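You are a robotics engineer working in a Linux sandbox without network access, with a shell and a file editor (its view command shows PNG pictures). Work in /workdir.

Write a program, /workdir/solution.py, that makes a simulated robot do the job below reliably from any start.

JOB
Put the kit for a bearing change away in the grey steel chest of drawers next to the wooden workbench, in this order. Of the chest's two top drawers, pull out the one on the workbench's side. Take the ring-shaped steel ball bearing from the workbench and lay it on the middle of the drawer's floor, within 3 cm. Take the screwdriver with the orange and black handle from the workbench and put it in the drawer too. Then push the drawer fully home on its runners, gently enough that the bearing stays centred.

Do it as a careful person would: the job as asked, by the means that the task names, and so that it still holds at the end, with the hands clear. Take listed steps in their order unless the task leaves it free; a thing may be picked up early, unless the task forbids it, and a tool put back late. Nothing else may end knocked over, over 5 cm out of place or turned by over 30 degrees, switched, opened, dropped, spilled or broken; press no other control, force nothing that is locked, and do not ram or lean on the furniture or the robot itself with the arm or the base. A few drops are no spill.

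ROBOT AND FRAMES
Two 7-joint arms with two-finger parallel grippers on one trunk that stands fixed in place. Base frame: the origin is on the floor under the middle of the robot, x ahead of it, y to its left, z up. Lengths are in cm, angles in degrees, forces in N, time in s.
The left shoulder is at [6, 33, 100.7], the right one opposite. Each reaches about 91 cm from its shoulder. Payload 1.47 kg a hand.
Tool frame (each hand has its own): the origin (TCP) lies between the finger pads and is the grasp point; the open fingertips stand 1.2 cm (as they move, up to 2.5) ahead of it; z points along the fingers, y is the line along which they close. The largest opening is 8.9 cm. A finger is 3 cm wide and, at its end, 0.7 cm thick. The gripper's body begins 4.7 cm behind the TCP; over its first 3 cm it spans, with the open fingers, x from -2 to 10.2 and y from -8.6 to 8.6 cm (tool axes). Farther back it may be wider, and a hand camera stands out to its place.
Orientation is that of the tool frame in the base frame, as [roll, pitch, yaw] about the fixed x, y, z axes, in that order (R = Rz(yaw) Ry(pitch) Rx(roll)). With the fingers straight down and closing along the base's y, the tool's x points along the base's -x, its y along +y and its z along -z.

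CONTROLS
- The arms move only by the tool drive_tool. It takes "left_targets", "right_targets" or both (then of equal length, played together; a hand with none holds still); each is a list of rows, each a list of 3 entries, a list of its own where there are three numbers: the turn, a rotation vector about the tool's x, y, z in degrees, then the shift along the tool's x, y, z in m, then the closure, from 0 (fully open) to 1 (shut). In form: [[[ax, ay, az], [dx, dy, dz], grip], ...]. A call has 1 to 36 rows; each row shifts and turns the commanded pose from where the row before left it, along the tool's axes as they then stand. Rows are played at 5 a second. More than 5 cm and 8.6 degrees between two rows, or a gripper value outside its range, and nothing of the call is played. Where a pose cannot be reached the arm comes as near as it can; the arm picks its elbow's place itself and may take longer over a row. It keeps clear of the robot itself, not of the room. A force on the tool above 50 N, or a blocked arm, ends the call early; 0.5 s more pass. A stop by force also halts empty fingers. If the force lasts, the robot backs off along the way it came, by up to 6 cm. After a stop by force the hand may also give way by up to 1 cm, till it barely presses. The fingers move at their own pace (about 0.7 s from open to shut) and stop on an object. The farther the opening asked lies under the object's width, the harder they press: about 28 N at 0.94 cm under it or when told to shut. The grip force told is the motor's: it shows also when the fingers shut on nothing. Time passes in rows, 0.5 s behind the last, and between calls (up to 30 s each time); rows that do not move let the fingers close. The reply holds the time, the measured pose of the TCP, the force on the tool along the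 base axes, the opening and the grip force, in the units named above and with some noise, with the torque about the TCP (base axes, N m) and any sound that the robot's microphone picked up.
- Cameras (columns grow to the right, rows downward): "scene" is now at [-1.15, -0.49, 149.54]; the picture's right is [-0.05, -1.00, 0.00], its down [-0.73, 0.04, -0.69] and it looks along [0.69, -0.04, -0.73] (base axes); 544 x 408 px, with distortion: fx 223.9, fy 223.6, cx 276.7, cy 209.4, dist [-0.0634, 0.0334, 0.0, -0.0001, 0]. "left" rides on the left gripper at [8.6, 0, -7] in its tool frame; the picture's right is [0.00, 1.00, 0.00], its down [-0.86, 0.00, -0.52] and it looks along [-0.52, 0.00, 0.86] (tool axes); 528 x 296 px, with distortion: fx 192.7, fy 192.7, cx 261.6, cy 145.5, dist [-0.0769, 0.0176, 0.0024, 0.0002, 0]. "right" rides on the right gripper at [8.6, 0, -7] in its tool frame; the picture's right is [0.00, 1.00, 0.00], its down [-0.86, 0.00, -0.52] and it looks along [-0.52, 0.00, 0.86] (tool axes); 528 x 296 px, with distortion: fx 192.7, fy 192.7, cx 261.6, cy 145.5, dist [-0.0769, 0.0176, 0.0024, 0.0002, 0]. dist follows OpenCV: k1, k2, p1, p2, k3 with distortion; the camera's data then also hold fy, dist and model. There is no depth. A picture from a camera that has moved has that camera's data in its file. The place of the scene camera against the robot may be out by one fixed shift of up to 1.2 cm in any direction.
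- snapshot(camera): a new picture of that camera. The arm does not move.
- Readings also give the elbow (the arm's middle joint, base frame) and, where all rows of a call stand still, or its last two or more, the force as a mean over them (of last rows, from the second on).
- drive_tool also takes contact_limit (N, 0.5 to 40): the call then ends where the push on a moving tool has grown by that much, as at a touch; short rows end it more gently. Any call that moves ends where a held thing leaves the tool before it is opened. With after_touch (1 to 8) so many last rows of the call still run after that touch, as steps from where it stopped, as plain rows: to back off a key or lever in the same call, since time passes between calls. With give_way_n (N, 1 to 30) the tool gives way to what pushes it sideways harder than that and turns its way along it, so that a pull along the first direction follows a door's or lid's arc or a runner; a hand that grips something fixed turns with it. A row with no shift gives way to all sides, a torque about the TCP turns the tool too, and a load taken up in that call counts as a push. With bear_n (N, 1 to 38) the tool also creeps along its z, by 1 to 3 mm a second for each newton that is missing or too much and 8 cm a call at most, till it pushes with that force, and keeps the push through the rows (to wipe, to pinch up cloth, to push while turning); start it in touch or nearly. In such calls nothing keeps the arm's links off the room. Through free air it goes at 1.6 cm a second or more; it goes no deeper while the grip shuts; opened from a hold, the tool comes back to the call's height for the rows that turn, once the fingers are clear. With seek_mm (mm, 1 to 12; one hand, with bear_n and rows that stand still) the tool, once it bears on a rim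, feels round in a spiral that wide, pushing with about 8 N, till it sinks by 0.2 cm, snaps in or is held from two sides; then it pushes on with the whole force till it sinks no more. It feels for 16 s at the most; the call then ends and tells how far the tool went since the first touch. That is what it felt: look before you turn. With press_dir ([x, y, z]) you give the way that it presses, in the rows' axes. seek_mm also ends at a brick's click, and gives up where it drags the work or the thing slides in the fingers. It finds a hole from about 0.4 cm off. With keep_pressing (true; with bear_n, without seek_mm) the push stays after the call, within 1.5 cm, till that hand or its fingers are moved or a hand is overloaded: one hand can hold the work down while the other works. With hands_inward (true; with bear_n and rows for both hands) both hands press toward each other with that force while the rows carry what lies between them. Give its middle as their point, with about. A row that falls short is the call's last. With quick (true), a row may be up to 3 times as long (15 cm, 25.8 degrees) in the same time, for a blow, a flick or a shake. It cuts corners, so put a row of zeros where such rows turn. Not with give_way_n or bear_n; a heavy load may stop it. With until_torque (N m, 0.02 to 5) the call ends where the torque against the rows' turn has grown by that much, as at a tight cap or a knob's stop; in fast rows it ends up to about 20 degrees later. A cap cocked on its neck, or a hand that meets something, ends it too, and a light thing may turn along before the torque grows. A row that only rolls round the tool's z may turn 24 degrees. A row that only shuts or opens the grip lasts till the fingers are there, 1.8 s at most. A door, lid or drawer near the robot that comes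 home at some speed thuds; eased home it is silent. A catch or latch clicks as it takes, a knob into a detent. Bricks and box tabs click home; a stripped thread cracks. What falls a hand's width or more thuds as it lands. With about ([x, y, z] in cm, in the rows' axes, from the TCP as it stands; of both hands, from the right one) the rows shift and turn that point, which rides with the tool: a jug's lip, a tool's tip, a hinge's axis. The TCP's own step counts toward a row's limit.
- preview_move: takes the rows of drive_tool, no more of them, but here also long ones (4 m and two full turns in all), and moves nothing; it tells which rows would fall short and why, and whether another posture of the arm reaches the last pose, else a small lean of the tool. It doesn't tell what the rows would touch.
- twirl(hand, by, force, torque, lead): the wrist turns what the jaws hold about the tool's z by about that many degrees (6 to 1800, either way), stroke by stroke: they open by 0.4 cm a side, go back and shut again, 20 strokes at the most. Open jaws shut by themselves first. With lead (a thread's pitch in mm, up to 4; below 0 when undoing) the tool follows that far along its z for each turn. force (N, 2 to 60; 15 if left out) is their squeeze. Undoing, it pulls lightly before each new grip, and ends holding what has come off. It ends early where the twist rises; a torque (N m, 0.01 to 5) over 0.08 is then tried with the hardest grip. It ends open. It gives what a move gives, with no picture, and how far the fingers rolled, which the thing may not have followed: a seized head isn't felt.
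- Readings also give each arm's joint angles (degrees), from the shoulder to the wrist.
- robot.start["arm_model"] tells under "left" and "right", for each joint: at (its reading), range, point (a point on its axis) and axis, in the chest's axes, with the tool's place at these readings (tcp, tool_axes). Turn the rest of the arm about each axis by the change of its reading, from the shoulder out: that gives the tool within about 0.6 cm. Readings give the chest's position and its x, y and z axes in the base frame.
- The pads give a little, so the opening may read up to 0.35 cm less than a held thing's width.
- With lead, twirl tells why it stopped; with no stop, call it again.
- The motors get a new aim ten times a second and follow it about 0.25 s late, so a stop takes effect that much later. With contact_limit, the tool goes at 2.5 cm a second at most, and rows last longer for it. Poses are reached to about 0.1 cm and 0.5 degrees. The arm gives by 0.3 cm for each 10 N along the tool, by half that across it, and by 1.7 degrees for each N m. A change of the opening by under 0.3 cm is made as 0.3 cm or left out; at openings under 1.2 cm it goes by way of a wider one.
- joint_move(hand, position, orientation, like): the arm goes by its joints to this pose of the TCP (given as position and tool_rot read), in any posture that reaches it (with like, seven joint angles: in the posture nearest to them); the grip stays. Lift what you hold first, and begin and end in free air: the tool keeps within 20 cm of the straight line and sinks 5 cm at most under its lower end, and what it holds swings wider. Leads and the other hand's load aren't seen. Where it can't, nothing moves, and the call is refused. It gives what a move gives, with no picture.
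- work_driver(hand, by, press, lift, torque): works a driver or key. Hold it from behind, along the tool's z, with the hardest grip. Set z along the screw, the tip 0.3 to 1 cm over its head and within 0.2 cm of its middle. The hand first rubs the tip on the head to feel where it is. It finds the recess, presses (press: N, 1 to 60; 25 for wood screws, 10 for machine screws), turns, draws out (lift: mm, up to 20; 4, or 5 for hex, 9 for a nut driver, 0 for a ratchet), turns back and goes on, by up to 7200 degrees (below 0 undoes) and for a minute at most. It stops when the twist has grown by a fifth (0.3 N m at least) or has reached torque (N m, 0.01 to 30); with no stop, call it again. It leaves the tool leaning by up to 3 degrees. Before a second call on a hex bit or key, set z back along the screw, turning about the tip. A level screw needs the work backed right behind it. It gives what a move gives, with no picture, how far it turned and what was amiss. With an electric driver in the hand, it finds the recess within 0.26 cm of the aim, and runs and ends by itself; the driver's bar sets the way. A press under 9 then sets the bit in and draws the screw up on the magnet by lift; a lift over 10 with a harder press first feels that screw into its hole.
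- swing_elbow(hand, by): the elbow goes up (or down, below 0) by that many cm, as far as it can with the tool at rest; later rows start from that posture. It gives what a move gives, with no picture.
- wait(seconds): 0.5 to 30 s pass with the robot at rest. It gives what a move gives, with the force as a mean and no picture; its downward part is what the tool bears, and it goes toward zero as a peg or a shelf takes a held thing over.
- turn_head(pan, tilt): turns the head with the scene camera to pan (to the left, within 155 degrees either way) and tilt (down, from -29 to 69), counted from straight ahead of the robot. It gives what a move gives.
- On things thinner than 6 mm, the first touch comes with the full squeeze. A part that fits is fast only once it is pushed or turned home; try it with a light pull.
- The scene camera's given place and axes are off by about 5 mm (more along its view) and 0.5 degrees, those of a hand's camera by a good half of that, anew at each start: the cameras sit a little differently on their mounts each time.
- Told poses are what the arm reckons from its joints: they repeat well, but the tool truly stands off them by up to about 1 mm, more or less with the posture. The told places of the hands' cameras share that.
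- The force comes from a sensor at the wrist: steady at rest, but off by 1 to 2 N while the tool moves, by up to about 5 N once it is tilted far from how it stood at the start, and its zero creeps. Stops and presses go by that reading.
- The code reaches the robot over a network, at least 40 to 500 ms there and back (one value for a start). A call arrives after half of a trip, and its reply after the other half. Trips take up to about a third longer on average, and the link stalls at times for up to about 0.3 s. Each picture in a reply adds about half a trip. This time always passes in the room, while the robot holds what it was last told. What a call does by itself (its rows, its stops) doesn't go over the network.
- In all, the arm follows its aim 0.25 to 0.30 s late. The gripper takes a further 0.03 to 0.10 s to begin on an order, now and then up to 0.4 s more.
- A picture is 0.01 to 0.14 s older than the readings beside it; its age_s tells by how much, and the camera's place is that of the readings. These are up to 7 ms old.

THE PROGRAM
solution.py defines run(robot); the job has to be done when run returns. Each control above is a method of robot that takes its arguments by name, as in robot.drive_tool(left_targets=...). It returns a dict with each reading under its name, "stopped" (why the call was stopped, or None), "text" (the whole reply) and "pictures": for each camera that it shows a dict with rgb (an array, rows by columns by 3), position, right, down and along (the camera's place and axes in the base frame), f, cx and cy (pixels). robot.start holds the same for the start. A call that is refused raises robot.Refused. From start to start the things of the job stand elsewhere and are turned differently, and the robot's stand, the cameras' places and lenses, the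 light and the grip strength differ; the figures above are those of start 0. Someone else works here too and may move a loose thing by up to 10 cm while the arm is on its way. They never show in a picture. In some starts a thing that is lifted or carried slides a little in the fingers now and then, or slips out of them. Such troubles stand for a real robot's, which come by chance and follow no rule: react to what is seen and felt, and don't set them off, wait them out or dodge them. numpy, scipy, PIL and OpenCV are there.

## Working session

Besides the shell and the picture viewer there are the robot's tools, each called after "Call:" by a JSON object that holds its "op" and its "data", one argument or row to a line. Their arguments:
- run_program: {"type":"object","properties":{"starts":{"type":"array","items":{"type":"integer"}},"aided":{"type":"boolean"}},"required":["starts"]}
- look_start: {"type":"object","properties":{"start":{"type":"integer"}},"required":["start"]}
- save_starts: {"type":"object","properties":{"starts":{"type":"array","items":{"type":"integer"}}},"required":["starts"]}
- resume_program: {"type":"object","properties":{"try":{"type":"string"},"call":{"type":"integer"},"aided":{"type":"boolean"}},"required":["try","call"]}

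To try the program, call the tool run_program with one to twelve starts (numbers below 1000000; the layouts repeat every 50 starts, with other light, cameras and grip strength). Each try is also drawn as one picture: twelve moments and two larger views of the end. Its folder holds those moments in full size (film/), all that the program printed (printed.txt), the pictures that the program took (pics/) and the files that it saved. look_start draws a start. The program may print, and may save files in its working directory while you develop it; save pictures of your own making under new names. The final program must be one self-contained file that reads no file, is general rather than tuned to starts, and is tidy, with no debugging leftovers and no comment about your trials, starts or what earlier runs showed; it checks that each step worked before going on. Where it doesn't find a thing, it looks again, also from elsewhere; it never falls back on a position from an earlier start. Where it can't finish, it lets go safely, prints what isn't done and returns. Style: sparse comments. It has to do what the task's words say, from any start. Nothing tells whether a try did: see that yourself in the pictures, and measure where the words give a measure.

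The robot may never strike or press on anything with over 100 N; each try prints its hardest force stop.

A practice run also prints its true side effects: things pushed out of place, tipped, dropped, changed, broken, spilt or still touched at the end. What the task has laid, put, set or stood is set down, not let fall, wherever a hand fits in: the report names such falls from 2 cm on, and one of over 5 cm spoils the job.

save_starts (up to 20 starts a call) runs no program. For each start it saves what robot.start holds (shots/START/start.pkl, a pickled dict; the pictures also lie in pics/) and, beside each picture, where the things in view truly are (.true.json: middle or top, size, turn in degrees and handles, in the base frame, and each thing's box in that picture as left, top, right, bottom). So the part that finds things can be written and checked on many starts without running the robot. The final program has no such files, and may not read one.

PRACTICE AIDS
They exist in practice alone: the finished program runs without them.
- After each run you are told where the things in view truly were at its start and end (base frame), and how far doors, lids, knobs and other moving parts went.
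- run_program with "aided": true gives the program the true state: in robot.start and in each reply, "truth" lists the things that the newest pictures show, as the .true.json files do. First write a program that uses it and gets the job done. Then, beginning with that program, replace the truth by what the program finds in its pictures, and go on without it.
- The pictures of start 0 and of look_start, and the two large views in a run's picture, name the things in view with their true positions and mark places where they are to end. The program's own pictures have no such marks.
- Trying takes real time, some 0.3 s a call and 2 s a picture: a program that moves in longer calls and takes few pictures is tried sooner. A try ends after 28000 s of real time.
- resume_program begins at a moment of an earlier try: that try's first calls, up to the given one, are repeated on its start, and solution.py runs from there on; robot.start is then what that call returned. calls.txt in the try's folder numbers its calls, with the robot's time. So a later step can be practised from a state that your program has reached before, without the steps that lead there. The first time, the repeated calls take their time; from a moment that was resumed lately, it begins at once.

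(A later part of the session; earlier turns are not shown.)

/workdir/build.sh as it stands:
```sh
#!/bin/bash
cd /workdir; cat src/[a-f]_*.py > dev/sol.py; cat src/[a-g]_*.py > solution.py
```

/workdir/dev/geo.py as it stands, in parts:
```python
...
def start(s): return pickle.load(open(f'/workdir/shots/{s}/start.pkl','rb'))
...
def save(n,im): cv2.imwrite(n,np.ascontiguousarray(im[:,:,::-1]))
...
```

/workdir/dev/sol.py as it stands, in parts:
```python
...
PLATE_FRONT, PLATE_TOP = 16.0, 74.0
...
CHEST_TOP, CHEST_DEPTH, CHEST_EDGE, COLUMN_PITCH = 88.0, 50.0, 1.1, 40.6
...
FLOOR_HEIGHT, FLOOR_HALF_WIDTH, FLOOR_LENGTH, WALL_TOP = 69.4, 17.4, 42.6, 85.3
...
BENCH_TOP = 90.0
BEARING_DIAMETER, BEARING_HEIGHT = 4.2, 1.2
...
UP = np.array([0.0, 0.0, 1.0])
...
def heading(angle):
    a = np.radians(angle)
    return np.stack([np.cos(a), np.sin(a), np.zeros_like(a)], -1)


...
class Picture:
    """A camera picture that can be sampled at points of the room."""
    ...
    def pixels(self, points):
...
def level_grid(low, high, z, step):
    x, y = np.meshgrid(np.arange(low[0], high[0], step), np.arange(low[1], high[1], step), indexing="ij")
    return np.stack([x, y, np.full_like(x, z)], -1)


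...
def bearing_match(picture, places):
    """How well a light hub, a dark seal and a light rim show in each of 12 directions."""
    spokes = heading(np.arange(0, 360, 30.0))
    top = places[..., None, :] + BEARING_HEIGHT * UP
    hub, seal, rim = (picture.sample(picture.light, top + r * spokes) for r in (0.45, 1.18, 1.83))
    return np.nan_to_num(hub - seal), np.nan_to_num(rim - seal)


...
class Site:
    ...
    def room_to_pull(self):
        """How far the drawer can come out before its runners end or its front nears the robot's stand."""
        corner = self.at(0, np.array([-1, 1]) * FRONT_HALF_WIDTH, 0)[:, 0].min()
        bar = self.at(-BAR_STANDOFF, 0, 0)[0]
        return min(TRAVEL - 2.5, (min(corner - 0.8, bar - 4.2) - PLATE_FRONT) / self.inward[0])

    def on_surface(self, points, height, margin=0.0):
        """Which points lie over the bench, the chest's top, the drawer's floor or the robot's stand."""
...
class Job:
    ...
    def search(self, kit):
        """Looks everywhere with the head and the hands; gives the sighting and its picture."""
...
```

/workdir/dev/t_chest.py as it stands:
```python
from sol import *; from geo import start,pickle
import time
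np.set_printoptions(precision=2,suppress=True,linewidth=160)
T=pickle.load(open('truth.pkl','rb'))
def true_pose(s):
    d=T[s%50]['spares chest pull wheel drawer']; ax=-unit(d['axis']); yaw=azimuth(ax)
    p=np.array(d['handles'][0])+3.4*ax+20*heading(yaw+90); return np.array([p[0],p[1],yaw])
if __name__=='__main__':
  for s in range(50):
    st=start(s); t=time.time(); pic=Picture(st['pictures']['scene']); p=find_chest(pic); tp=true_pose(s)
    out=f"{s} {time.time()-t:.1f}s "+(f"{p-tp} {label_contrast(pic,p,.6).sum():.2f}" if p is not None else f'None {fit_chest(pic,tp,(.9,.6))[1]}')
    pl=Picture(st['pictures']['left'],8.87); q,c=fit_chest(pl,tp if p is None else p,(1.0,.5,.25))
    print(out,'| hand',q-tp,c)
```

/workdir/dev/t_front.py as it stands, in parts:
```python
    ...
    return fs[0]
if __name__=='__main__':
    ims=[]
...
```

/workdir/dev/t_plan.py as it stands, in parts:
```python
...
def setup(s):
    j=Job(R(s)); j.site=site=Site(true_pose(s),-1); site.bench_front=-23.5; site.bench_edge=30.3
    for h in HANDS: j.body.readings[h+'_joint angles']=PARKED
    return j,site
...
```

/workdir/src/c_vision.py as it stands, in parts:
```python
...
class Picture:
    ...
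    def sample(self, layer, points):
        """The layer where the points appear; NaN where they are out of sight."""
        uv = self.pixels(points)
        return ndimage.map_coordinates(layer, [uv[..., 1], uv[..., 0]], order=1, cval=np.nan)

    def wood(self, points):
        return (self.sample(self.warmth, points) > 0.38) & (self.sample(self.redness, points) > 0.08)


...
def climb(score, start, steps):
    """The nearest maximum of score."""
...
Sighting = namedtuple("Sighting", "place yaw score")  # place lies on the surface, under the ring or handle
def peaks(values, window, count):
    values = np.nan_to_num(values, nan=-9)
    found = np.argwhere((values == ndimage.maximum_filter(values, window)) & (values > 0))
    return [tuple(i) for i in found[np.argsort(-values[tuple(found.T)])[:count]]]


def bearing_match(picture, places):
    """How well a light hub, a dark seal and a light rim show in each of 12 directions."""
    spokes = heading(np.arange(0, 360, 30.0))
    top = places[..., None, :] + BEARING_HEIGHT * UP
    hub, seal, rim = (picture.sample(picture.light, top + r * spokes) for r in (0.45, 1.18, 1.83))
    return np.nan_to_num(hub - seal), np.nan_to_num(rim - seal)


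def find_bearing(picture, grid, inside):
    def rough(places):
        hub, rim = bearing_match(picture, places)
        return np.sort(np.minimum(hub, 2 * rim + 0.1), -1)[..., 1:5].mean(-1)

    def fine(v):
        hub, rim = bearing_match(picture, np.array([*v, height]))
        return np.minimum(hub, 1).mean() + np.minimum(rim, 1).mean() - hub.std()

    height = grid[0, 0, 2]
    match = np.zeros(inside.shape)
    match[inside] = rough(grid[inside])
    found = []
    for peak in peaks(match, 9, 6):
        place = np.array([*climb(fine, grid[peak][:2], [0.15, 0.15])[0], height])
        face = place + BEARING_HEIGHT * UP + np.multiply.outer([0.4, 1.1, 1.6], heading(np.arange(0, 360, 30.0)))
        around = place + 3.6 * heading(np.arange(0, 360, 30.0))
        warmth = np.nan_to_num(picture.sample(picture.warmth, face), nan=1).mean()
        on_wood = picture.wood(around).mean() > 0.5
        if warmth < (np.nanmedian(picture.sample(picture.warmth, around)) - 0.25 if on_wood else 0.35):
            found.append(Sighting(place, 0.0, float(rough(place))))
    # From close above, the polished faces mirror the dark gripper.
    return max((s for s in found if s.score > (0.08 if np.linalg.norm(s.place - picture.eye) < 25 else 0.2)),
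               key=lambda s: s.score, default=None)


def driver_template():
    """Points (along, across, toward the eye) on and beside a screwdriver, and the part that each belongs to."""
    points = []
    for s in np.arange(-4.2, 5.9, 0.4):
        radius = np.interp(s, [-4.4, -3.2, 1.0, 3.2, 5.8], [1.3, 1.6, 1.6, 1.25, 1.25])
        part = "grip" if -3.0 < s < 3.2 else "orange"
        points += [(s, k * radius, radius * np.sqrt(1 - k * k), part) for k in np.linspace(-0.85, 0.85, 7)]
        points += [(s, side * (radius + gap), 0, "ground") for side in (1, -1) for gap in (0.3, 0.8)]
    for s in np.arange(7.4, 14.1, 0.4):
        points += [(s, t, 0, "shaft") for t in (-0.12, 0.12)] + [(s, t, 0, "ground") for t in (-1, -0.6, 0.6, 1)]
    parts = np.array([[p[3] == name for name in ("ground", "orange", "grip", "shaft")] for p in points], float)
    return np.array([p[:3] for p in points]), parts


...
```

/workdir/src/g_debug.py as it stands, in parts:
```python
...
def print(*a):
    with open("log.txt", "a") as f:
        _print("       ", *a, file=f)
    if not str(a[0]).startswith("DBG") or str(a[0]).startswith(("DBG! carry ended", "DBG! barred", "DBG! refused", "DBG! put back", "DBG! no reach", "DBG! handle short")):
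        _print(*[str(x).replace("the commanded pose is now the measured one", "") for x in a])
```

Call:
{"op": "run_program", "data": {
  "starts": [114,115,116,117,118,119,120,121,123,124]
}}

```text
start 114: the program ran to its end; ended at 192 s after 110 calls; force stops 0; side effects: none; picture: runs/020_start114/film.png
truly, at the start (base frame, cm): spares chest pull wheel drawer middle [69.9, 25.0, 75.2], slid to 0.0 (shut 0.0, open 33.7); ball bearing middle [43.0, -7.6, 90.6], turned -50.0 degrees; cross screwdriver middle [55.3, -24.3, 91.5], turned 146.0 degrees; adjustable spanner middle [55.0, -42.9, 90.8], turned -5.0 degrees
truly, at the end (base frame, cm): spares chest pull wheel drawer middle [69.9, 25.0, 75.2], slid to -0.0 (shut 0.0, open 33.7)
truly, parts that move: spares chest pull wheel drawer slides from 0 (shut) to 337 (open) mm: 0 at the start, 0 to 310.2 on the way, -0 at the end; spares chest relay drawer slides from 0 (shut) to 337 (open) mm: 0 at the start, 0 to 0 on the way, 0 at the end; spares chest coding foil reel drawer slides from 0 (shut) to 337 (open) mm: 0 at the start, 0 to 0 on the way, 0 at the end
DBG! barred right (33, 20, 1) -3.208504706823676
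Done: the bearing and the screwdriver are in the drawer, and it is shut.

start 115: the program ran to its end; ended at 252 s after 146 calls; force stops 0; side effects: none; picture: runs/020_start115/film.png
truly, at the start (base frame, cm): spares chest pull wheel drawer middle [69.9, 30.0, 75.2], slid to 0.0 (shut 0.0, open 33.7); ball bearing middle [65.1, -10.4, 90.6], turned 128.0 degrees; cross screwdriver middle [66.8, -21.2, 91.5], turned 173.0 degrees
truly, at the end (base frame, cm): spares chest pull wheel drawer middle [69.9, 30.0, 75.2], slid to -0.0 (shut 0.0, open 33.7); ball bearing middle [78.8, 29.8, 70.0], turned 157.0 degrees; cross screwdriver middle [69.6, 21.5, 70.9], turned -1.0 degrees
truly, parts that move: spares chest pull wheel drawer slides from 0 (shut) to 337 (open) mm: 0 at the start, 0 to 285 on the way, -0 at the end; spares chest relay drawer slides from 0 (shut) to 337 (open) mm: 0 at the start, 0 to 0 on the way, 0 at the end; spares chest coding foil reel drawer slides from 0 (shut) to 337 (open) mm: 0 at the start, 0 to 0 on the way, 0 at the end; spares chest seal jaw drawer slides from 0 (shut) to 337 (open) mm: 0 at the start, 0 to 0 on the way, 0 at the end
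DBG! barred right (33, 30, 1) -4.34319580768204
DBG! barred right (33, 30, 1) -3.077783004279506
DBG! barred right (33, 30, 1) -4.328910361445858
Done: the bearing and the screwdriver are in the drawer, and it is shut.

start 116: the program ran to its end; ended at 202 s after 110 calls; force stops 0; side effects: none; picture: runs/020_start116/film.png
truly, at the start (base frame, cm): spares chest pull wheel drawer middle [64.9, 25.0, 75.2], slid to 0.0 (shut 0.0, open 33.7); ball bearing middle [45.1, -15.3, 90.6], turned -110.0 degrees; cross screwdriver middle [60.9, -31.8, 91.5], turned 59.0 degrees
truly, at the end (base frame, cm): spares chest pull wheel drawer middle [64.9, 25.0, 75.2], slid to 0.0 (shut 0.0, open 33.7); ball bearing middle [73.9, 24.9, 70.0], turned -127.0 degrees; cross screwdriver middle [63.8, 16.7, 70.9], turned 0.0 degrees
truly, parts that move: spares chest pull wheel drawer slides from 0 (shut) to 337 (open) mm: 0 at the start, 0 to 261.5 on the way, 0 at the end; spares chest relay drawer slides from 0 (shut) to 337 (open) mm: 0 at the start, 0 to 0 on the way, 0 at the end; spares chest coding foil reel drawer slides from 0 (shut) to 337 (open) mm: 0 at the start, 0 to 0 on the way, 0 at the end; spares chest seal jaw drawer slides from 0 (shut) to 337 (open) mm: 0 at the start, 0 to 0 on the way, 0 at the end
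Done: the bearing and the screwdriver are in the drawer, and it is shut.

start 117: the program ran to its end; ended at 207 s after 123 calls; force stops 0; side effects: none; picture: runs/020_start117/film.png
truly, at the start (base frame, cm): spares chest pull wheel drawer middle [64.9, 30.0, 75.2], slid to 0.0 (shut 0.0, open 33.7); ball bearing middle [51.2, -12.6, 90.6], turned 59.0 degrees; cross screwdriver middle [42.1, -21.6, 91.5], turned 0.0 degrees; pull wheel middle [69.0, 41.0, 91.4], turned -90.0 degrees; pull wheel middle [69.0, 50.0, 91.4], turned -90.0 degrees
truly, at the end (base frame, cm): spares chest pull wheel drawer middle [64.9, 30.0, 75.2], slid to -0.0 (shut 0.0, open 33.7); ball bearing middle [73.8, 29.7, 70.0], turned 58.0 degrees; cross screwdriver middle [64.7, 22.2, 70.9], turned 0.0 degrees; adjustable spanner middle [47.0, -45.0, 90.8], turned -5.0 degrees; hex key middle [50.0, -60.0, 90.2], turned -70.0 degrees
truly, parts that move: spares chest pull wheel drawer slides from 0 (shut) to 337 (open) mm: 0 at the start, 0 to 262 on the way, -0 at the end; spares chest relay drawer slides from 0 (shut) to 337 (open) mm: 0 at the start, 0 to 0 on the way, 0 at the end; spares chest coding foil reel drawer slides from 0 (shut) to 337 (open) mm: 0 at the start, 0 to 0 on the way, 0 at the end; spares chest seal jaw drawer slides from 0 (shut) to 337 (open) mm: 0 at the start, 0 to 0 on the way, 0 at the end
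Done: the bearing and the screwdriver are in the drawer, and it is shut.

start 118: the program ran to its end; ended at 202 s after 105 calls; force stops 0; side effects: none; picture: runs/020_start118/film.png
truly, at the start (base frame, cm): spares chest pull wheel drawer middle [69.9, 25.0, 75.2], slid to 0.0 (shut 0.0, open 33.7); ball bearing middle [65.5, -9.7, 90.6], turned -176.0 degrees; cross screwdriver middle [61.5, -22.4, 91.5], turned 155.0 degrees
truly, at the end (base frame, cm): spares chest pull wheel drawer middle [69.9, 25.0, 75.2], slid to -0.0 (shut 0.0, open 33.7); ball bearing middle [78.3, 24.7, 70.0], turned -177.0 degrees
truly, parts that move: spares chest pull wheel drawer slides from 0 (shut) to 337 (open) mm: 0 at the start, 0 to 310.6 on the way, -0 at the end; spares chest relay drawer slides from 0 (shut) to 337 (open) mm: 0 at the start, 0 to 0 on the way, 0 at the end; spares chest coding foil reel drawer slides from 0 (shut) to 337 (open) mm: 0 at the start, 0 to 0 on the way, 0 at the end
Done: the bearing and the screwdriver are in the drawer, and it is shut.

start 119: the program ran to its end; ended at 264 s after 150 calls; force stops 0; side effects: none; picture: runs/020_start119/film.png
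truly, at the start (base frame, cm): spares chest pull wheel drawer middle [69.9, 20.0, 75.2], slid to 0.0 (shut 0.0, open 33.7); ball bearing middle [48.7, -14.6, 90.6], turned -94.0 degrees; cross screwdriver middle [46.9, -33.8, 91.5], turned 113.0 degrees
truly, at the end (base frame, cm): spares chest pull wheel drawer middle [69.9, 20.0, 75.2], slid to 0.0 (shut 0.0, open 33.7); ball bearing middle [78.1, 19.4, 70.0], turned -99.0 degrees; cross screwdriver middle [69.3, 12.1, 70.9], turned 0.0 degrees
truly, parts that move: spares chest pull wheel drawer slides from 0 (shut) to 337 (open) mm: 0 at the start, 0 to 310.4 on the way, 0 at the end; spares chest relay drawer slides from 0 (shut) to 337 (open) mm: 0 at the start, 0 to 0 on the way, 0 at the end; spares chest coding foil reel drawer slides from 0 (shut) to 337 (open) mm: 0 at the start, 0 to 0 on the way, 0 at the end
Done: the bearing and the screwdriver are in the drawer, and it is shut.

start 120: the program ran to its end; ended at 190 s after 110 calls; force stops 0; side effects: none; picture: runs/020_start120/film.png
truly, at the start (base frame, cm): spares chest pull wheel drawer middle [69.9, 20.0, 75.2], slid to 0.0 (shut 0.0, open 33.7); ball bearing middle [58.9, -30.5, 90.6], turned -104.0 degrees; cross screwdriver middle [68.9, -40.6, 91.5], turned 92.0 degrees
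truly, at the end (base frame, cm): spares chest pull wheel drawer middle [69.9, 20.0, 75.2], slid to -0.0 (shut 0.0, open 33.7)
truly, parts that move: spares chest pull wheel drawer slides from 0 (shut) to 337 (open) mm: 0 at the start, 0 to 314.6 on the way, -0 at the end; spares chest relay drawer slides from 0 (shut) to 337 (open) mm: 0 at the start, 0 to 0 on the way, 0 at the end; spares chest coding foil reel drawer slides from 0 (shut) to 337 (open) mm: 0 at the start, 0 to 0 on the way, 0 at the end
Done: the bearing and the screwdriver are in the drawer, and it is shut.

start 121: the program ran to its end; ended at 180 s after 108 calls; force stops 0; side effects: none; picture: runs/020_start121/film.png
truly, at the start (base frame, cm): spares chest pull wheel drawer middle [69.9, 25.0, 75.2], slid to 0.0 (shut 0.0, open 33.7); ball bearing middle [40.2, -26.7, 90.6], turned -30.0 degrees; cross screwdriver middle [56.1, -19.7, 91.5], turned 52.0 degrees; pull wheel middle [74.0, 36.0, 91.4], turned -90.0 degrees
truly, at the end (base frame, cm): spares chest pull wheel drawer middle [38.7, 25.0, 75.2], slid to 31.21 (shut 0.0, open 33.7); ball bearing middle [40.5, 16.0, 70.0], turned -63.0 degrees; spares chest pull wheel drawer tray top [46.8, 25.0, 69.4], turned -90.0 degrees; cross screwdriver middle [56.1, -19.7, 91.5], turned 52.0 degrees; adjustable spanner middle [51.3, -50.0, 90.8], turned -5.0 degrees; spanner middle [83.3, -40.0, 90.4], turned -90.0 degrees; seal jaw middle [75.0, -77.0, 92.0], turned -96.0 degrees; rubber mallet middle [55.0, -80.0, 92.9], turned 0.0 degrees; cartridge heater middle [82.9, -77.6, 90.6], turned -96.0 degrees
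truly, parts that move: spares chest pull wheel drawer slides from 0 (shut) to 337 (open) mm: 0 at the start, 0 to 312.2 on the way, 312.1 at the end; spares chest relay drawer slides from 0 (shut) to 337 (open) mm: 0 at the start, 0 to 0 on the way, 0 at the end; spares chest coding foil reel drawer slides from 0 (shut) to 337 (open) mm: 0 at the start, 0 to 0 on the way, 0 at the end
DBG! carry ended stopped in row 4 (right hand): the held thing left the tool;  [45.56 22.17 93.77] 0.0
Stopped: the ball bearing was not found. Not done: lay the bearing on the middle of its floor; put the screwdriver in; see that both lie in place; push the drawer home.

start 123: the program ran to its end; ended at 212 s after 115 calls; force stops 0; side effects: none; picture: runs/020_start123/film.png
truly, at the start (base frame, cm): spares chest pull wheel drawer middle [64.9, 25.0, 75.2], slid to 0.0 (shut 0.0, open 33.7); ball bearing middle [53.4, -11.0, 90.6], turned -80.0 degrees; cross screwdriver middle [34.8, -19.7, 91.5], turned -149.0 degrees; pull wheel middle [69.0, 36.0, 91.4], turned -90.0 degrees; pull wheel middle [69.0, 45.0, 91.4], turned -90.0 degrees
truly, at the end (base frame, cm): spares chest pull wheel drawer middle [64.9, 25.0, 75.2], slid to 0.0 (shut 0.0, open 33.7); cross screwdriver middle [64.6, 16.5, 70.9], turned -2.0 degrees; adjustable spanner middle [42.6, -50.0, 90.8], turned -5.0 degrees
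truly, parts that move: spares chest pull wheel drawer slides from 0 (shut) to 337 (open) mm: 0 at the start, 0 to 262.6 on the way, 0 at the end; spares chest relay drawer slides from 0 (shut) to 337 (open) mm: 0 at the start, 0 to 0 on the way, 0 at the end; spares chest coding foil reel drawer slides from 0 (shut) to 337 (open) mm: 0 at the start, 0 to 0 on the way, 0 at the end; spares chest seal jaw drawer slides from 0 (shut) to 337 (open) mm: 0 at the start, 0 to 0 on the way, 0 at the end
Done: the bearing and the screwdriver are in the drawer, and it is shut.

start 124: the program ran to its end; ended at 200 s after 119 calls; force stops 0; side effects: none; picture: runs/020_start124/film.png
truly, at the start (base frame, cm): spares chest pull wheel drawer middle [64.9, 30.0, 75.2], slid to 0.0 (shut 0.0, open 33.7); ball bearing middle [37.1, -12.2, 90.6], turned 78.0 degrees; cross screwdriver middle [51.4, -22.4, 91.5], turned 90.0 degrees
truly, at the end (base frame, cm): spares chest pull wheel drawer middle [64.9, 30.0, 75.2], slid to -0.0 (shut 0.0, open 33.7); ball bearing middle [73.2, 29.5, 70.0], turned 78.0 degrees; cross screwdriver middle [64.4, 22.1, 70.9], turned 1.0 degrees; hex key middle [50.0, -60.0, 90.2], turned -70.0 degrees
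truly, parts that move: spares chest pull wheel drawer slides from 0 (shut) to 337 (open) mm: 0 at the start, 0 to 263.4 on the way, -0 at the end; spares chest relay drawer slides from 0 (shut) to 337 (open) mm: 0 at the start, 0 to 0 on the way, 0 at the end; spares chest coding foil reel drawer slides from 0 (shut) to 337 (open) mm: 0 at the start, 0 to 0 on the way, 0 at the end; spares chest seal jaw drawer slides from 0 (shut) to 337 (open) mm: 0 at the start, 0 to 0 on the way, 0 at the end
Done: the bearing and the screwdriver are in the drawer, and it is shut.
```

```bash
cd /workdir && sed -n '/DBG! grip/,$p' runs/020_start121/log.txt | grep -v joint_move | cut -c1-200; ls runs/020_start121/pics/*.png
```

```text
        DBG! grip 4.2 [-1.  -0.4  2.5]
 47 t  82.8 drive_tool r at [ 39.78 -26.58  99.47] q [  47  -30  -30  136  -16   71 -125] F [-0.3  0.3 -1.3] w 4.2
 48 t  89.4 drive_tool r at [44.8  21.05 99.67] q [ 60  45 -12  47   9  88 -99] F [-0.3  0.4 -0.6] w 4.16
 49 t  90.8 drive_tool r at [45.56 22.17 93.77] q [ 60  48 -11  52   8  81 -99] F [ 0.   0.5 -0.1] w 0.0 STOP stopped in row 4 (right hand): the held thing left the tool; the commanded pose is now the
        DBG! carry ended stopped in row 4 (right hand): the held thing left the tool; the commanded pose is now the measured one [45.56 22.17 93.77] 0.0
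 50 t  92.0 drive_tool r at [44.71 21.09 99.54] q [ 59  45 -11  48   8  88 -99] F [-0.3  0.3 -0.5] w 0.0
 51 t  93.1 drive_tool r at [ 44.71  21.13 103.01] q [ 57  52 -10  29   8  99 -98] F [-0.5  0.2 -0.2] w 0.0
        DBG sweep [11.6, 11.6, 11.6]
 55 t 101.5 turn_head {'pan': 0, 'tilt': 50}
 56 t 102.7 wait
 57 t   0.0 snapshot {'camera': 'scene'}
        DBG! search ball bearing None
 58 t 105.3 turn_head {'pan': -20, 'tilt': 48}
 59 t 106.6 wait
 60 t   0.0 snapshot {'camera': 'scene'}
        DBG! search ball bearing None
        DBG sweep [15.3, 15.3, 15.3]
 63 t 112.8 drive_tool l at [ 33.87  24.21 102.96] q [  71  -50  -37  137  -28   87 -132] F [0.5 0.2 0.1] w 8.87
 64 t   0.0 snapshot {'camera': 'left'}
        DBG! search ball bearing None
        DBG sweep [15.4, 15.4, 15.4]
 66 t 116.2 drive_tool l at [ 38.87  18.29 103.  ] q [  82  -35  -45  128  -24   80 -132] F [ 0.2 -0.1  0.4] w 8.87
 67 t   0.0 snapshot {'camera': 'left'}
        DBG! search ball bearing None
        DBG sweep [15.5, 15.5, 15.5]
        DBG! posture [  59.  -50.  -36.  116.  -28.  104. -136.] [  39.  -67.  -27.  104.  -33.  130. -137.] [   8.  -53.  -28.  107.  -21.  117. -161.]
 70 t 123.7 turn_head {'pan': 22, 'tilt': 58}
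 71 t 125.1 wait
 72 t   0.0 snapshot {'camera': 'scene'}
        DBG! search ball bearing None
 73 t 127.6 turn_head {'pan': 0, 'tilt': 68}
 74 t 128.8 wait
 75 t   0.0 snapshot {'camera': 'scene'}
        DBG! search ball bearing None
 76 t 131.6 turn_head {'pan': -40, 'tilt': 50}
 77 t 132.8 wait
 78 t   0.0 snapshot {'camera': 'scene'}
        DBG! search ball bearing None
 79 t 136.1 turn_head {'pan': 45, 'tilt': 50}
 80 t 137.4 wait
 81 t   0.0 snapshot {'camera': 'scene'}
        DBG! search ball bearing None
 82 t 140.0 turn_head {'pan': 0, 'tilt': 35}
 83 t 141.3 wait
 84 t   0.0 snapshot {'camera': 'scene'}
        DBG! search ball bearing None
        DBG sweep [15.5, 15.5, 15.5]
 87 t 148.9 drive_tool r at [ 43.73 -19.63 112.02] q [  69  -20  -40  106  -12   89 -149] F [-0.5  0.1 -0.1] w 8.87
 88 t   0.0 snapshot {'camera': 'right'}
        DBG! search ball bearing None
        DBG sweep [18.9, 18.9, 16.9]
 91 t 154.7 drive_tool r at [ 66.74 -19.55 111.99] q [ 146  -48  -89   69  -59   93 -141] F [-0.5 -0.1 -0.4] w 8.87
 92 t   0.0 snapshot {'camera': 'right'}
        DBG! search ball bearing None
        DBG sweep [15.9, 8.7, 16.9]
 95 t 160.0 drive_tool r at [ 43.92 -47.7  112.  ] q [  93  -69  -49   99  -58  124 -150] F [-0.5  0.1 -0.4] w 8.87
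 96 t   0.0 snapshot {'camera': 'right'}
        DBG! search ball bearing None
        DBG sweep [6.9, -4.3, -11.8]
106 t 179.3 drive_tool r at [ 66.98 -47.55 112.  ] q [-149  -48   89   67   61   95  140] F [-0.1  0.2 -0.3] w 8.87
107 t   0.0 snapshot {'camera': 'right'}
        DBG! search ball bearing None
        Stopped: the ball bearing was not found. Not done: lay the bearing on the middle of its floor; put the screwdriver in; see that both lie in place; push the drawer home.
runs/020_start121/pics/000_left.png
runs/020_start121/pics/000_right.png
runs/020_start121/pics/000_scene.png
runs/020_start121/pics/007_scene.png
runs/020_start121/pics/012_left.png
runs/020_start121/pics/047_scene.png
runs/020_start121/pics/053_right.png
runs/020_start121/pics/056_right.png
runs/020_start121/pics/074_scene.png
runs/020_start121/pics/077_scene.png
runs/020_start121/pics/082_left.png
runs/020_start121/pics/085_left.png
runs/020_start121/pics/091_scene.png
runs/020_start121/pics/094_scene.png
runs/020_start121/pics/097_scene.png
runs/020_start121/pics/100_scene.png
runs/020_start121/pics/103_scene.png
runs/020_start121/pics/107_right.png
runs/020_start121/pics/112_right.png
runs/020_start121/pics/117_right.png
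runs/020_start121/pics/130_right.png
```

View /workdir/runs/020_start121/film.png

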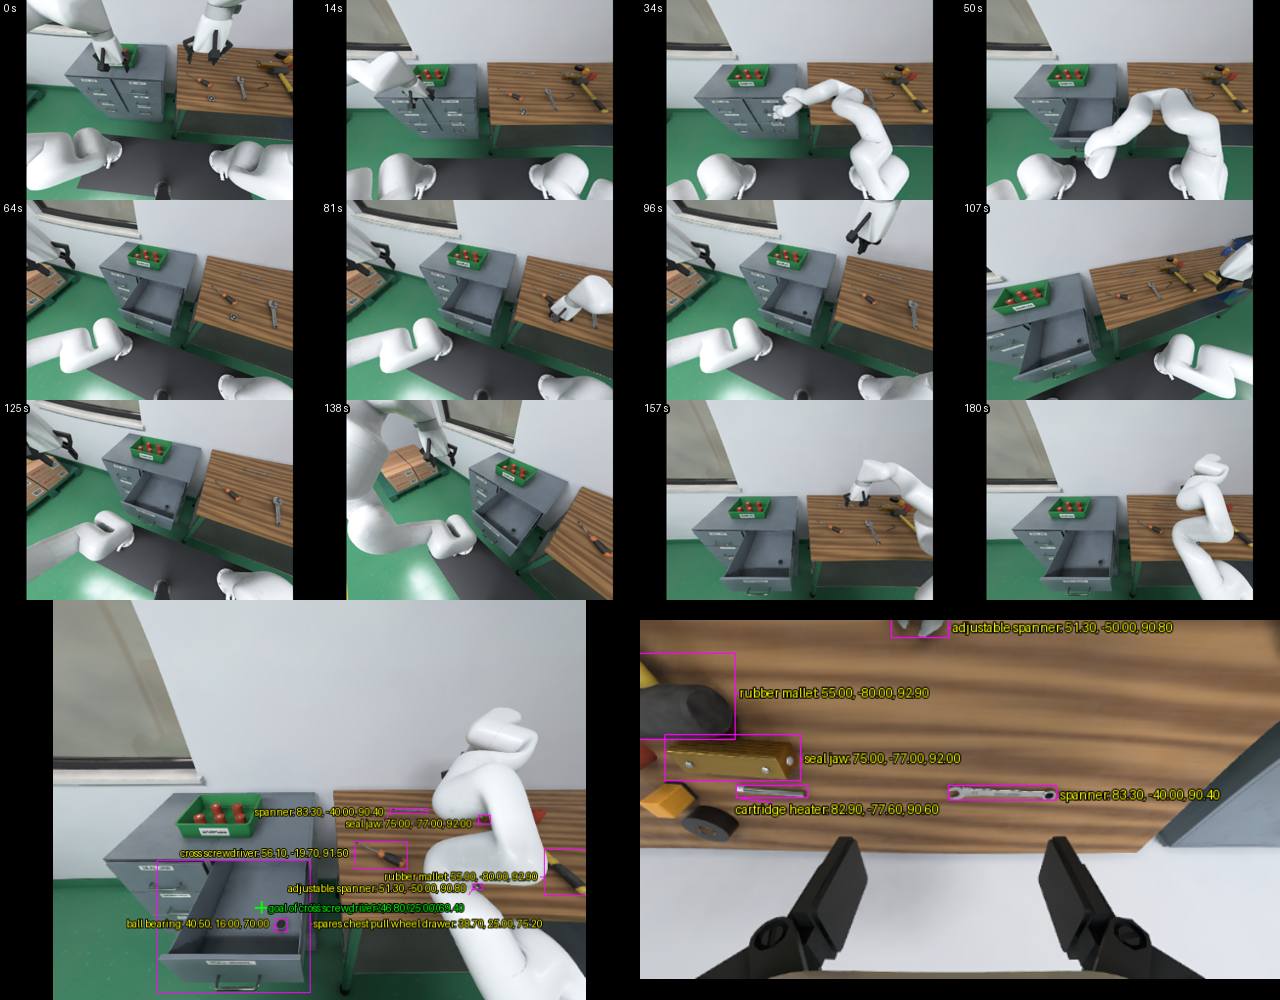

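```bash
cd /workdir/dev && cat geo.py | head -50; cat > t_zoom.py <<'E'
from sol import *
import json,sys
from PIL import Image
def load(path):
    d=json.load(open(path.replace('.png','.json'))); d['rgb']=np.array(Image.open(path).convert('RGB')); return d
def ortho(d,c,rad=4.5,n=180):
    P=Picture(d); g=level_grid(np.array(c[:2])-rad,np.array(c[:2])+rad,c[2],2*rad/n)[:n,:n][::-1,::-1]
    uv=P.pixels(g).astype(np.float32)
    return cv2.remap(d['rgb'],uv[...,0],uv[...,1],cv2.INTER_CUBIC)
if __name__=='__main__':
    R='../runs/020_start121/pics/'
    ims=[ortho(load(R+n+'.png'),(40.2,-26.7,91.2)) for n in ('007_scene','047_scene','053_right','056_right')]
    ims+=[ortho(load(R+n+'.png'),(40.5,16,70.6)) for n in ('074_scene','077_scene','082_left','085_left','091_scene','094_scene','100_scene','103_scene')]
    im=np.vstack([np.hstack(ims[k:k+4]) for k in (0,4,8)])
    Image.fromarray(cv2.resize(im,None,fx=1.5,fy=1.5)).save('../pics/z121.png')
E
python3 t_zoom.py; cat ../runs/020_start121/pics/082_left.json
```

```text
import numpy as np, cv2, pickle, json
from scipy.spatial.transform import Rotation as Rot
class Cam:
    def __init__(s,p):
        s.rgb=p.get('rgb'); s.o=np.array(p['position'],float)
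        s.R=np.array([p['right'],p['down'],p['along']],float)
        s.K=np.array([[p['f'],0,p['cx']],[0,p.get('fy',p['f']),p['cy']],[0,0,1]]); s.d=np.array(p.get('dist',[0]*5),float)
    def project(s,P):
        P=np.asarray(P,float); c=(P-s.o)@s.R.T
        z=np.maximum(c[...,2],1e-3); x=c[...,0]/z; y=c[...,1]/z; r2=x*x+y*y
        k1,k2,p1,p2,k3=s.d; g=1+r2*(k1+r2*(k2+r2*k3))
        u=x*g+2*p1*x*y+p2*(r2+2*x*x); v=y*g+p1*(r2+2*y*y)+2*p2*x*y
        out=np.stack([u*s.K[0,0]+s.K[0,2],v*s.K[1,1]+s.K[1,2]],-1)
        out[(c[...,2]<1)|(r2>4)]=-1e4
        return out
    def ray(s,uv):
        n=cv2.undistortPointsIter(np.array(uv,float).reshape(-1,1,2),s.K,s.d,None,None,(3,50,1e-9)).reshape(-1,2)
        d=np.c_[n,np.ones(len(n))]@s.R
        return d/np.linalg.norm(d,axis=1,keepdims=True)
    def plane(s,uv,ax,val):
        d=s.ray(uv); return s.o+d*((val-s.o[ax])/d[:,ax])[:,None]
    def ortho(s,o,a,b,na,nb,res):
        i,j=np.mgrid[0:int(nb/res),0:int(na/res)]
        P=np.array(o,float)+j[...,None]*res*np.array(a,float)+i[...,None]*res*np.array(b,float)
        m=s.project(P).astype(np.float32)
        return cv2.remap(s.rgb,m[...,0],m[...,1],cv2.INTER_CUBIC)
def start(s): return pickle.load(open(f'/workdir/shots/{s}/start.pkl','rb'))
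def loadpic(png):
    p=json.load(open(png[:-4]+'.json')); p['rgb']=cv2.imread(png)[:,:,::-1].copy(); return p
def save(n,im): cv2.imwrite(n,np.ascontiguousarray(im[:,:,::-1]))
def grid(im,res,a0,da,b0,db,step=5):
    im=im.copy(); H,W=im.shape[:2]
    for v in range(-200,200,step):
        j=int(round((v-a0)*da/res)); i=int(round((v-b0)*db/res))
        if 0<=j<W:
            im[::6,j]=(255,255,0); cv2.putText(im,str(v),(j+1,10),0,0.33,(255,0,255),1)
        if 0<=i<H:
            im[i,::6]=(255,255,0); cv2.putText(im,str(v),(0,i-1),0,0.33,(255,0,255),1)
    return im
{"position": [25.22, 24.06, 109.94], "right": [-0.0102, 1.0, 0.0001], "down": [0.8558, 0.0087, 0.5173], "along": [0.5173, 0.0053, -0.8558], "f": 192.7, "cx": 261.6, "cy": 145.5, "fy": 192.7, "dist": [-0.0769, 0.0176, 0.0024, 0.0002, 0], "model": "radial", "age_s": 0.021}
```

View /workdir/pics/z121.png

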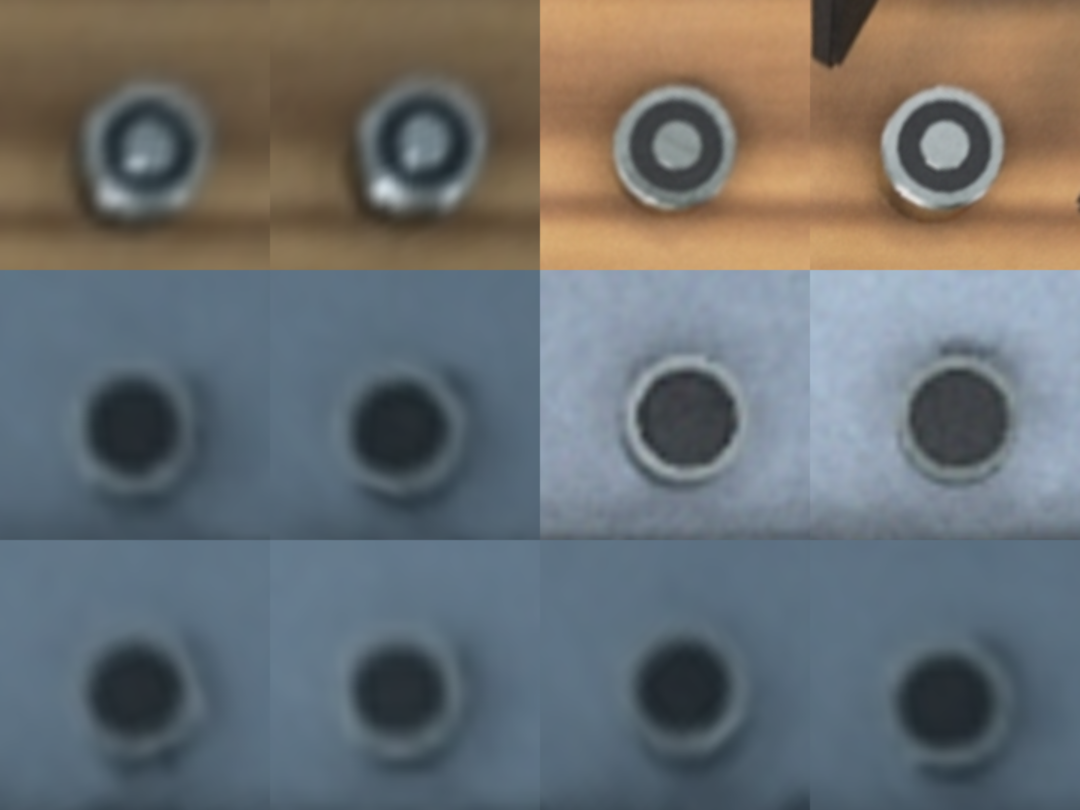

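View /workdir/runs/020_start121/pics/085_left.png

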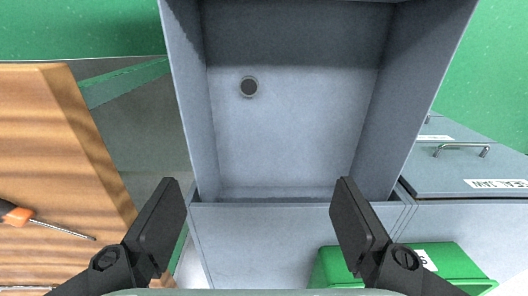

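```bash
cd /workdir/dev && export OMP_NUM_THREADS=1 OPENBLAS_NUM_THREADS=1; cat > t_views.py <<'E'
from t_zoom import *
import glob,re,pickle
out=[]
for d in sorted(glob.glob('../runs/01[6-9]_*')+glob.glob('../runs/02*')):
    pics=[p for p in sorted(glob.glob(d+'/pics/*.png')) if '/000_' not in p]
    L=open(d+'/log.txt').read().split('\n'); k=-1; w={'l':8.87,'r':8.87}
    for i,l in enumerate(L):
        m=re.match(r'\s*\d+ t.* (?:drive_tool|joint_move) ([lr]) at .* w ([\d.]+)',l)
        if m: w[m[1]]=float(m[2])
        if re.match(r'\s*\d+ t.* snapshot',l):
            k+=1; cam=re.search(r"'camera': '(\w+)'",l)[1]; nxt=L[i+1]
            assert pics[k].endswith(cam+'.png'),(d,k)
            m=re.search(r'(look ball bearing \d|placed|check|search ball bearing|survey).*?Sighting\(place=array\(\[(.*?)\]\), yaw=0.0, score=([\d.]+)',nxt)
            out.append(dict(path=pics[k],w=w.get(cam[0]),kind=m and m[1],place=m and np.array(eval(m[2])),score=m and float(m[3])))
pickle.dump(out,open('views.pkl','wb')); print(len(out),sum(o['kind'] is not None for o in out))
rows=[]
for o in out:
    if o['kind']:
        P=Picture(load(o['path']),o['w']); hub,rim=bearing_match(P,o['place'])
        rows.append((np.sort(rim)[1:5].mean(),np.sort(rim)[:3].mean(),np.median(rim),np.median(hub),o['kind'],o['place'][2],o['path'][8:]))
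for r in sorted(rows)[:25]: print(*[f'{x:.2f}' if isinstance(x,float) else x for x in r])
print(np.percentile([r[0] for r in rows],[5,25,50,75]))
ims=[]
for r in sorted(rows)[:24]:
    o=next(o for o in out if o['path'][8:]==r[-1]); ims.append(ortho(load(o['path']),o['place']+1.2*UP))
Image.fromarray(np.vstack([np.hstack(ims[k:k+6]) for k in range(0,24,6)])).save('../pics/zlow.png')
E
python3 t_views.py
```

```text
451 182
0.20780587 0.12243668 0.35003304 0.4105897 survey 90.00 016_start27/pics/007_scene.png
0.21413118 0.17832343 0.31390214 0.31207967 look ball bearing 1 69.40 018_start33/pics/132_left.png
0.21862113 0.16406457 0.29205966 0.3724208 survey 90.00 020_start118/pics/007_scene.png
0.25731373 0.20896673 0.42612076 0.47657132 survey 90.00 018_start33/pics/007_scene.png
0.26553786 0.23369105 0.37916803 0.49447083 survey 90.00 020_start120/pics/006_scene.png
0.26981485 0.23118336 0.3350842 0.32343888 look ball bearing 1 69.40 018_start33/pics/159_left.png
0.2870866 0.24412458 0.33734632 0.29296446 survey 90.00 016_start12/pics/007_scene.png
0.30816567 0.27741018 0.376271 0.4740517 survey 90.00 017_start33/pics/007_scene.png
0.30965626 0.25398016 0.42093658 0.52993894 survey 90.00 020_start121/pics/007_scene.png
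0.32402194 0.25961447 0.3940351 0.5857482 survey 90.00 018_start26/pics/007_scene.png
0.33321297 0.31396803 0.35353303 0.3273785 search ball bearing 69.40 018_start33/pics/149_scene.png
0.33488286 0.27381244 0.40771532 0.2737497 search ball bearing 69.40 018_start33/pics/122_scene.png
0.3369167 0.26366153 0.46746087 0.5757415 survey 90.00 017_start26/pics/007_scene.png
0.34669423 0.29295334 0.41460156 0.54094625 survey 90.00 020_start123/pics/007_scene.png
0.3755592 0.30499634 0.5078161 0.55729127 survey 90.00 016_start45/pics/007_scene.png
0.38489664 0.33338675 0.48997045 0.5021031 survey 90.00 017_start40/pics/007_scene.png
0.38656902 0.36020327 0.43136382 0.52000046 survey 90.00 020_start114/pics/007_scene.png
0.3895507 0.36503854 0.43317366 0.33418822 search ball bearing 69.40 018_start33/pics/101_scene.png
0.3944806 0.36189732 0.45212626 0.6024635 survey 90.00 019_start113/pics/007_scene.png
0.39591384 0.36989102 0.42790556 0.4988947 check 69.40 019_start111/pics/111_left.png
0.3978063 0.36585537 0.42396164 0.463058 check 69.40 017_start5/pics/165_left.png
0.3991382 0.25251374 0.51723385 0.6903868 survey 90.00 020_start115/pics/007_scene.png
0.40183985 0.3631487 0.49909854 0.51017714 placed 69.40 018_start33/pics/174_left.png
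0.42259216 0.31901026 0.58270574 0.6807387 survey 90.00 017_start5/pics/007_scene.png
0.42897308 0.3918508 0.54176974 0.5307281 look ball bearing 1 90.00 020_start120/pics/059_right.png
[0.32448149 0.51747352 0.67739314 0.80283871]
```

View /workdir/pics/zlow.png

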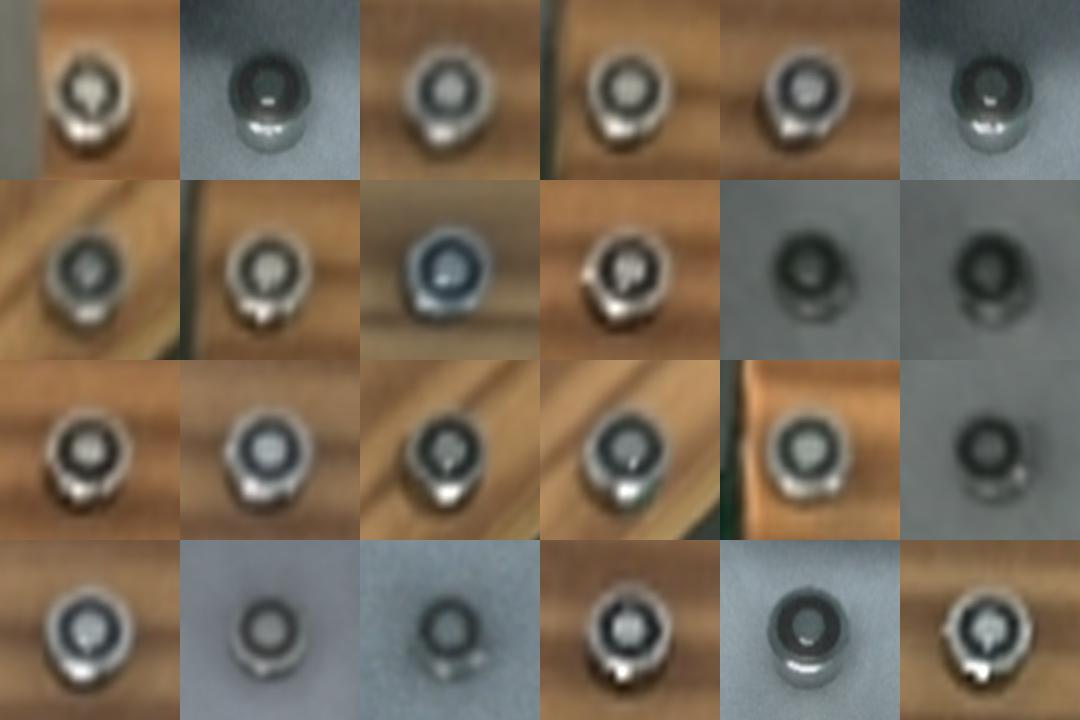

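```bash
cd /workdir && python3 - <<'E'
p='src/c_vision.py'; s=open(p).read()
old=s[s.index('def bearing_match'):s.index('def driver_template')]
new='''def bearing_match(picture, places):
    """How much lighter the hub and the rim are than the seal between them, in each of 12 directions."""
    spokes = heading(np.arange(0, 360, 30.0))
    top = places[..., None, :] + BEARING_HEIGHT * UP
    hub, seal, rim = (picture.sample(picture.light, top + r * spokes) for r in (0.45, 1.18, 1.83))
    return np.nan_to_num(hub - seal), np.nan_to_num(rim - seal)


def find_bearing(picture, grid, inside):
    """One face shows a light hub in the dark seal, the other is dark all over; both have a light rim."""
    def rough(places):
        hub, rim = bearing_match(picture, places)
        with_hub = np.sort(np.minimum(hub, 2 * rim + 0.1), -1)[..., 1:5].mean(-1)
        plain = np.sort(rim, -1)[..., :4].mean(-1) - np.abs(hub).mean(-1)
        return np.maximum(with_hub, plain)

    def fine(v):
        hub, rim = bearing_match(picture, np.array([*v, height]))
        return np.clip(hub, 0, 1).mean() + np.minimum(rim, 1).mean() - hub.std()

    height = grid[0, 0, 2]
    match = np.zeros(inside.shape)
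    match[inside] = rough(grid[inside])
    found = []
    for peak in peaks(match, 9, 6):
        place = np.array([*climb(fine, grid[peak][:2], [0.15, 0.15])[0], height])
        face = place + BEARING_HEIGHT * UP + np.multiply.outer([0.4, 1.1, 1.6], heading(np.arange(0, 360, 30.0)))
        around = place + 3.6 * heading(np.arange(0, 360, 30.0))
        warmth = np.nan_to_num(picture.sample(picture.warmth, face), nan=1).mean()
        on_wood = picture.wood(around).mean() > 0.5
        if warmth < (np.nanmedian(picture.sample(picture.warmth, around)) - 0.25 if on_wood else 0.35):
            found.append(Sighting(place, 0.0, float(rough(place))))
    # From close above, the polished faces mirror the dark gripper.
    return max((s for s in found if s.score > (0.08 if np.linalg.norm(s.place - picture.eye) < 25 else 0.2)),
               key=lambda s: s.score, default=None)


'''
s=s.replace(old,new); open(p,'w').write(s)
E
./build.sh; cd dev; export OMP_NUM_THREADS=1 OPENBLAS_NUM_THREADS=1; cat > t_false.py <<'E'
from t_zoom import *
from t_plan import setup
import pickle,re
np.set_printoptions(precision=2,suppress=True)
V=pickle.load(open('views.pkl','rb')); rows=[]; sites={}
for o in V:
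    s=int(re.search(r'start(\d+)',o['path'])[1])%50
    if s not in sites: sites[s]=setup(s)
    j,site=sites[s]; site.pulled=site.room_to_pull()
    P=Picture(load(o['path']),o['w'])
    for h in (BENCH_TOP,FLOOR_HEIGHT,CHEST_TOP,PLATE_TOP):
        grid=level_grid((0,-100),(110,100),h,0.3)
        ins=site.on_surface(grid,h,-1.5)&np.isfinite(P.sample(P.light,grid))
        ins&=np.min([np.linalg.norm(grid-a.shoulder,axis=-1) for a in j.body.arms.values()],0)<95
        if not ins.any(): continue
        hub,rim=bearing_match(P,grid[ins]); m=np.zeros(ins.shape)
        m[ins]=np.sort(rim,-1)[...,:4].mean(-1)-np.abs(hub).mean(-1)
        for pk in peaks(m,9,2):
            if m[pk]>0.05: rows.append((m[pk],grid[pk],o['path'],np.linalg.norm(grid[pk]-P.eye)))
rows.sort(key=lambda r:-r[0]); pickle.dump(rows,open('false.pkl','wb'))
for r in rows[:48]: print(f'{r[0]:.2f}',r[1],r[2][8:],f'{r[3]:.0f}')
ims=[ortho(load(r[2]),r[1]+1.2*UP,n=140) for r in rows[:48]]
Image.fromarray(np.vstack([np.hstack(ims[k:k+8]) for k in range(0,48,8)])).save('../pics/zfalse.png')
E
time python3 t_false.py
```

```text
0.50 [39.9 15.5 69.4] 020_start121/pics/082_left.png 44
0.44 [39.9 15.5 69.4] 020_start121/pics/085_left.png 42
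0.38 [39.9 16.4 69.4] 020_start121/pics/097_scene.png 93
0.36 [39.6 15.8 69.4] 020_start121/pics/103_scene.png 93
0.34 [39.6 16.1 69.4] 020_start121/pics/077_scene.png 92
0.27 [39.9 16.1 69.4] 020_start121/pics/074_scene.png 91
0.27 [40.2 15.8 69.4] 020_start121/pics/100_scene.png 92
0.22 [39.9 16.1 69.4] 020_start121/pics/091_scene.png 90
0.21 [39.9 16.1 69.4] 020_start121/pics/094_scene.png 90
0.14 [45.6  0.5 90. ] 018_start36/pics/090_left.png 24
0.12 [45.6  0.5 90. ] 017_start36/pics/142_left.png 24
0.11 [45.6  0.5 90. ] 018_start36/pics/113_left.png 24
0.11 [45.6  0.5 90. ] 017_start36/pics/120_left.png 24
0.07 [41.7  0.8 90. ] 018_start36/pics/134_right.png 31
0.06 [ 69.9 -11.8  90. ] 017_start40/pics/074_right.png 16
0.05 [47.7 20.  69.4] 017_start2/pics/079_right.png 62Traceback (most recent call last):
  File "/workdir/dev/t_false.py", line 23, in <module>
    Image.fromarray(np.vstack([np.hstack(ims[k:k+8]) for k in range(0,48,8)])).save('../pics/zfalse.png')
                               ~~~~~~~~~^^^^^^^^^^^^
    return _nx.concatenate(arrs, 1, dtype=dtype, casting=casting)
           ~~~~~~~~~~~~~~~^^^^^^^^^^^^^^^^^^^^^^^^^^^^^^^^^^^^^^^
ValueError: need at least one array to concatenate

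real	1m51.957s
user	1m46.939s
sys	0m4.761s
```

View /workdir/pics/zfalse.png

```text
The path /workdir/pics/zfalse.png does not exist. Please provide a valid path.
```

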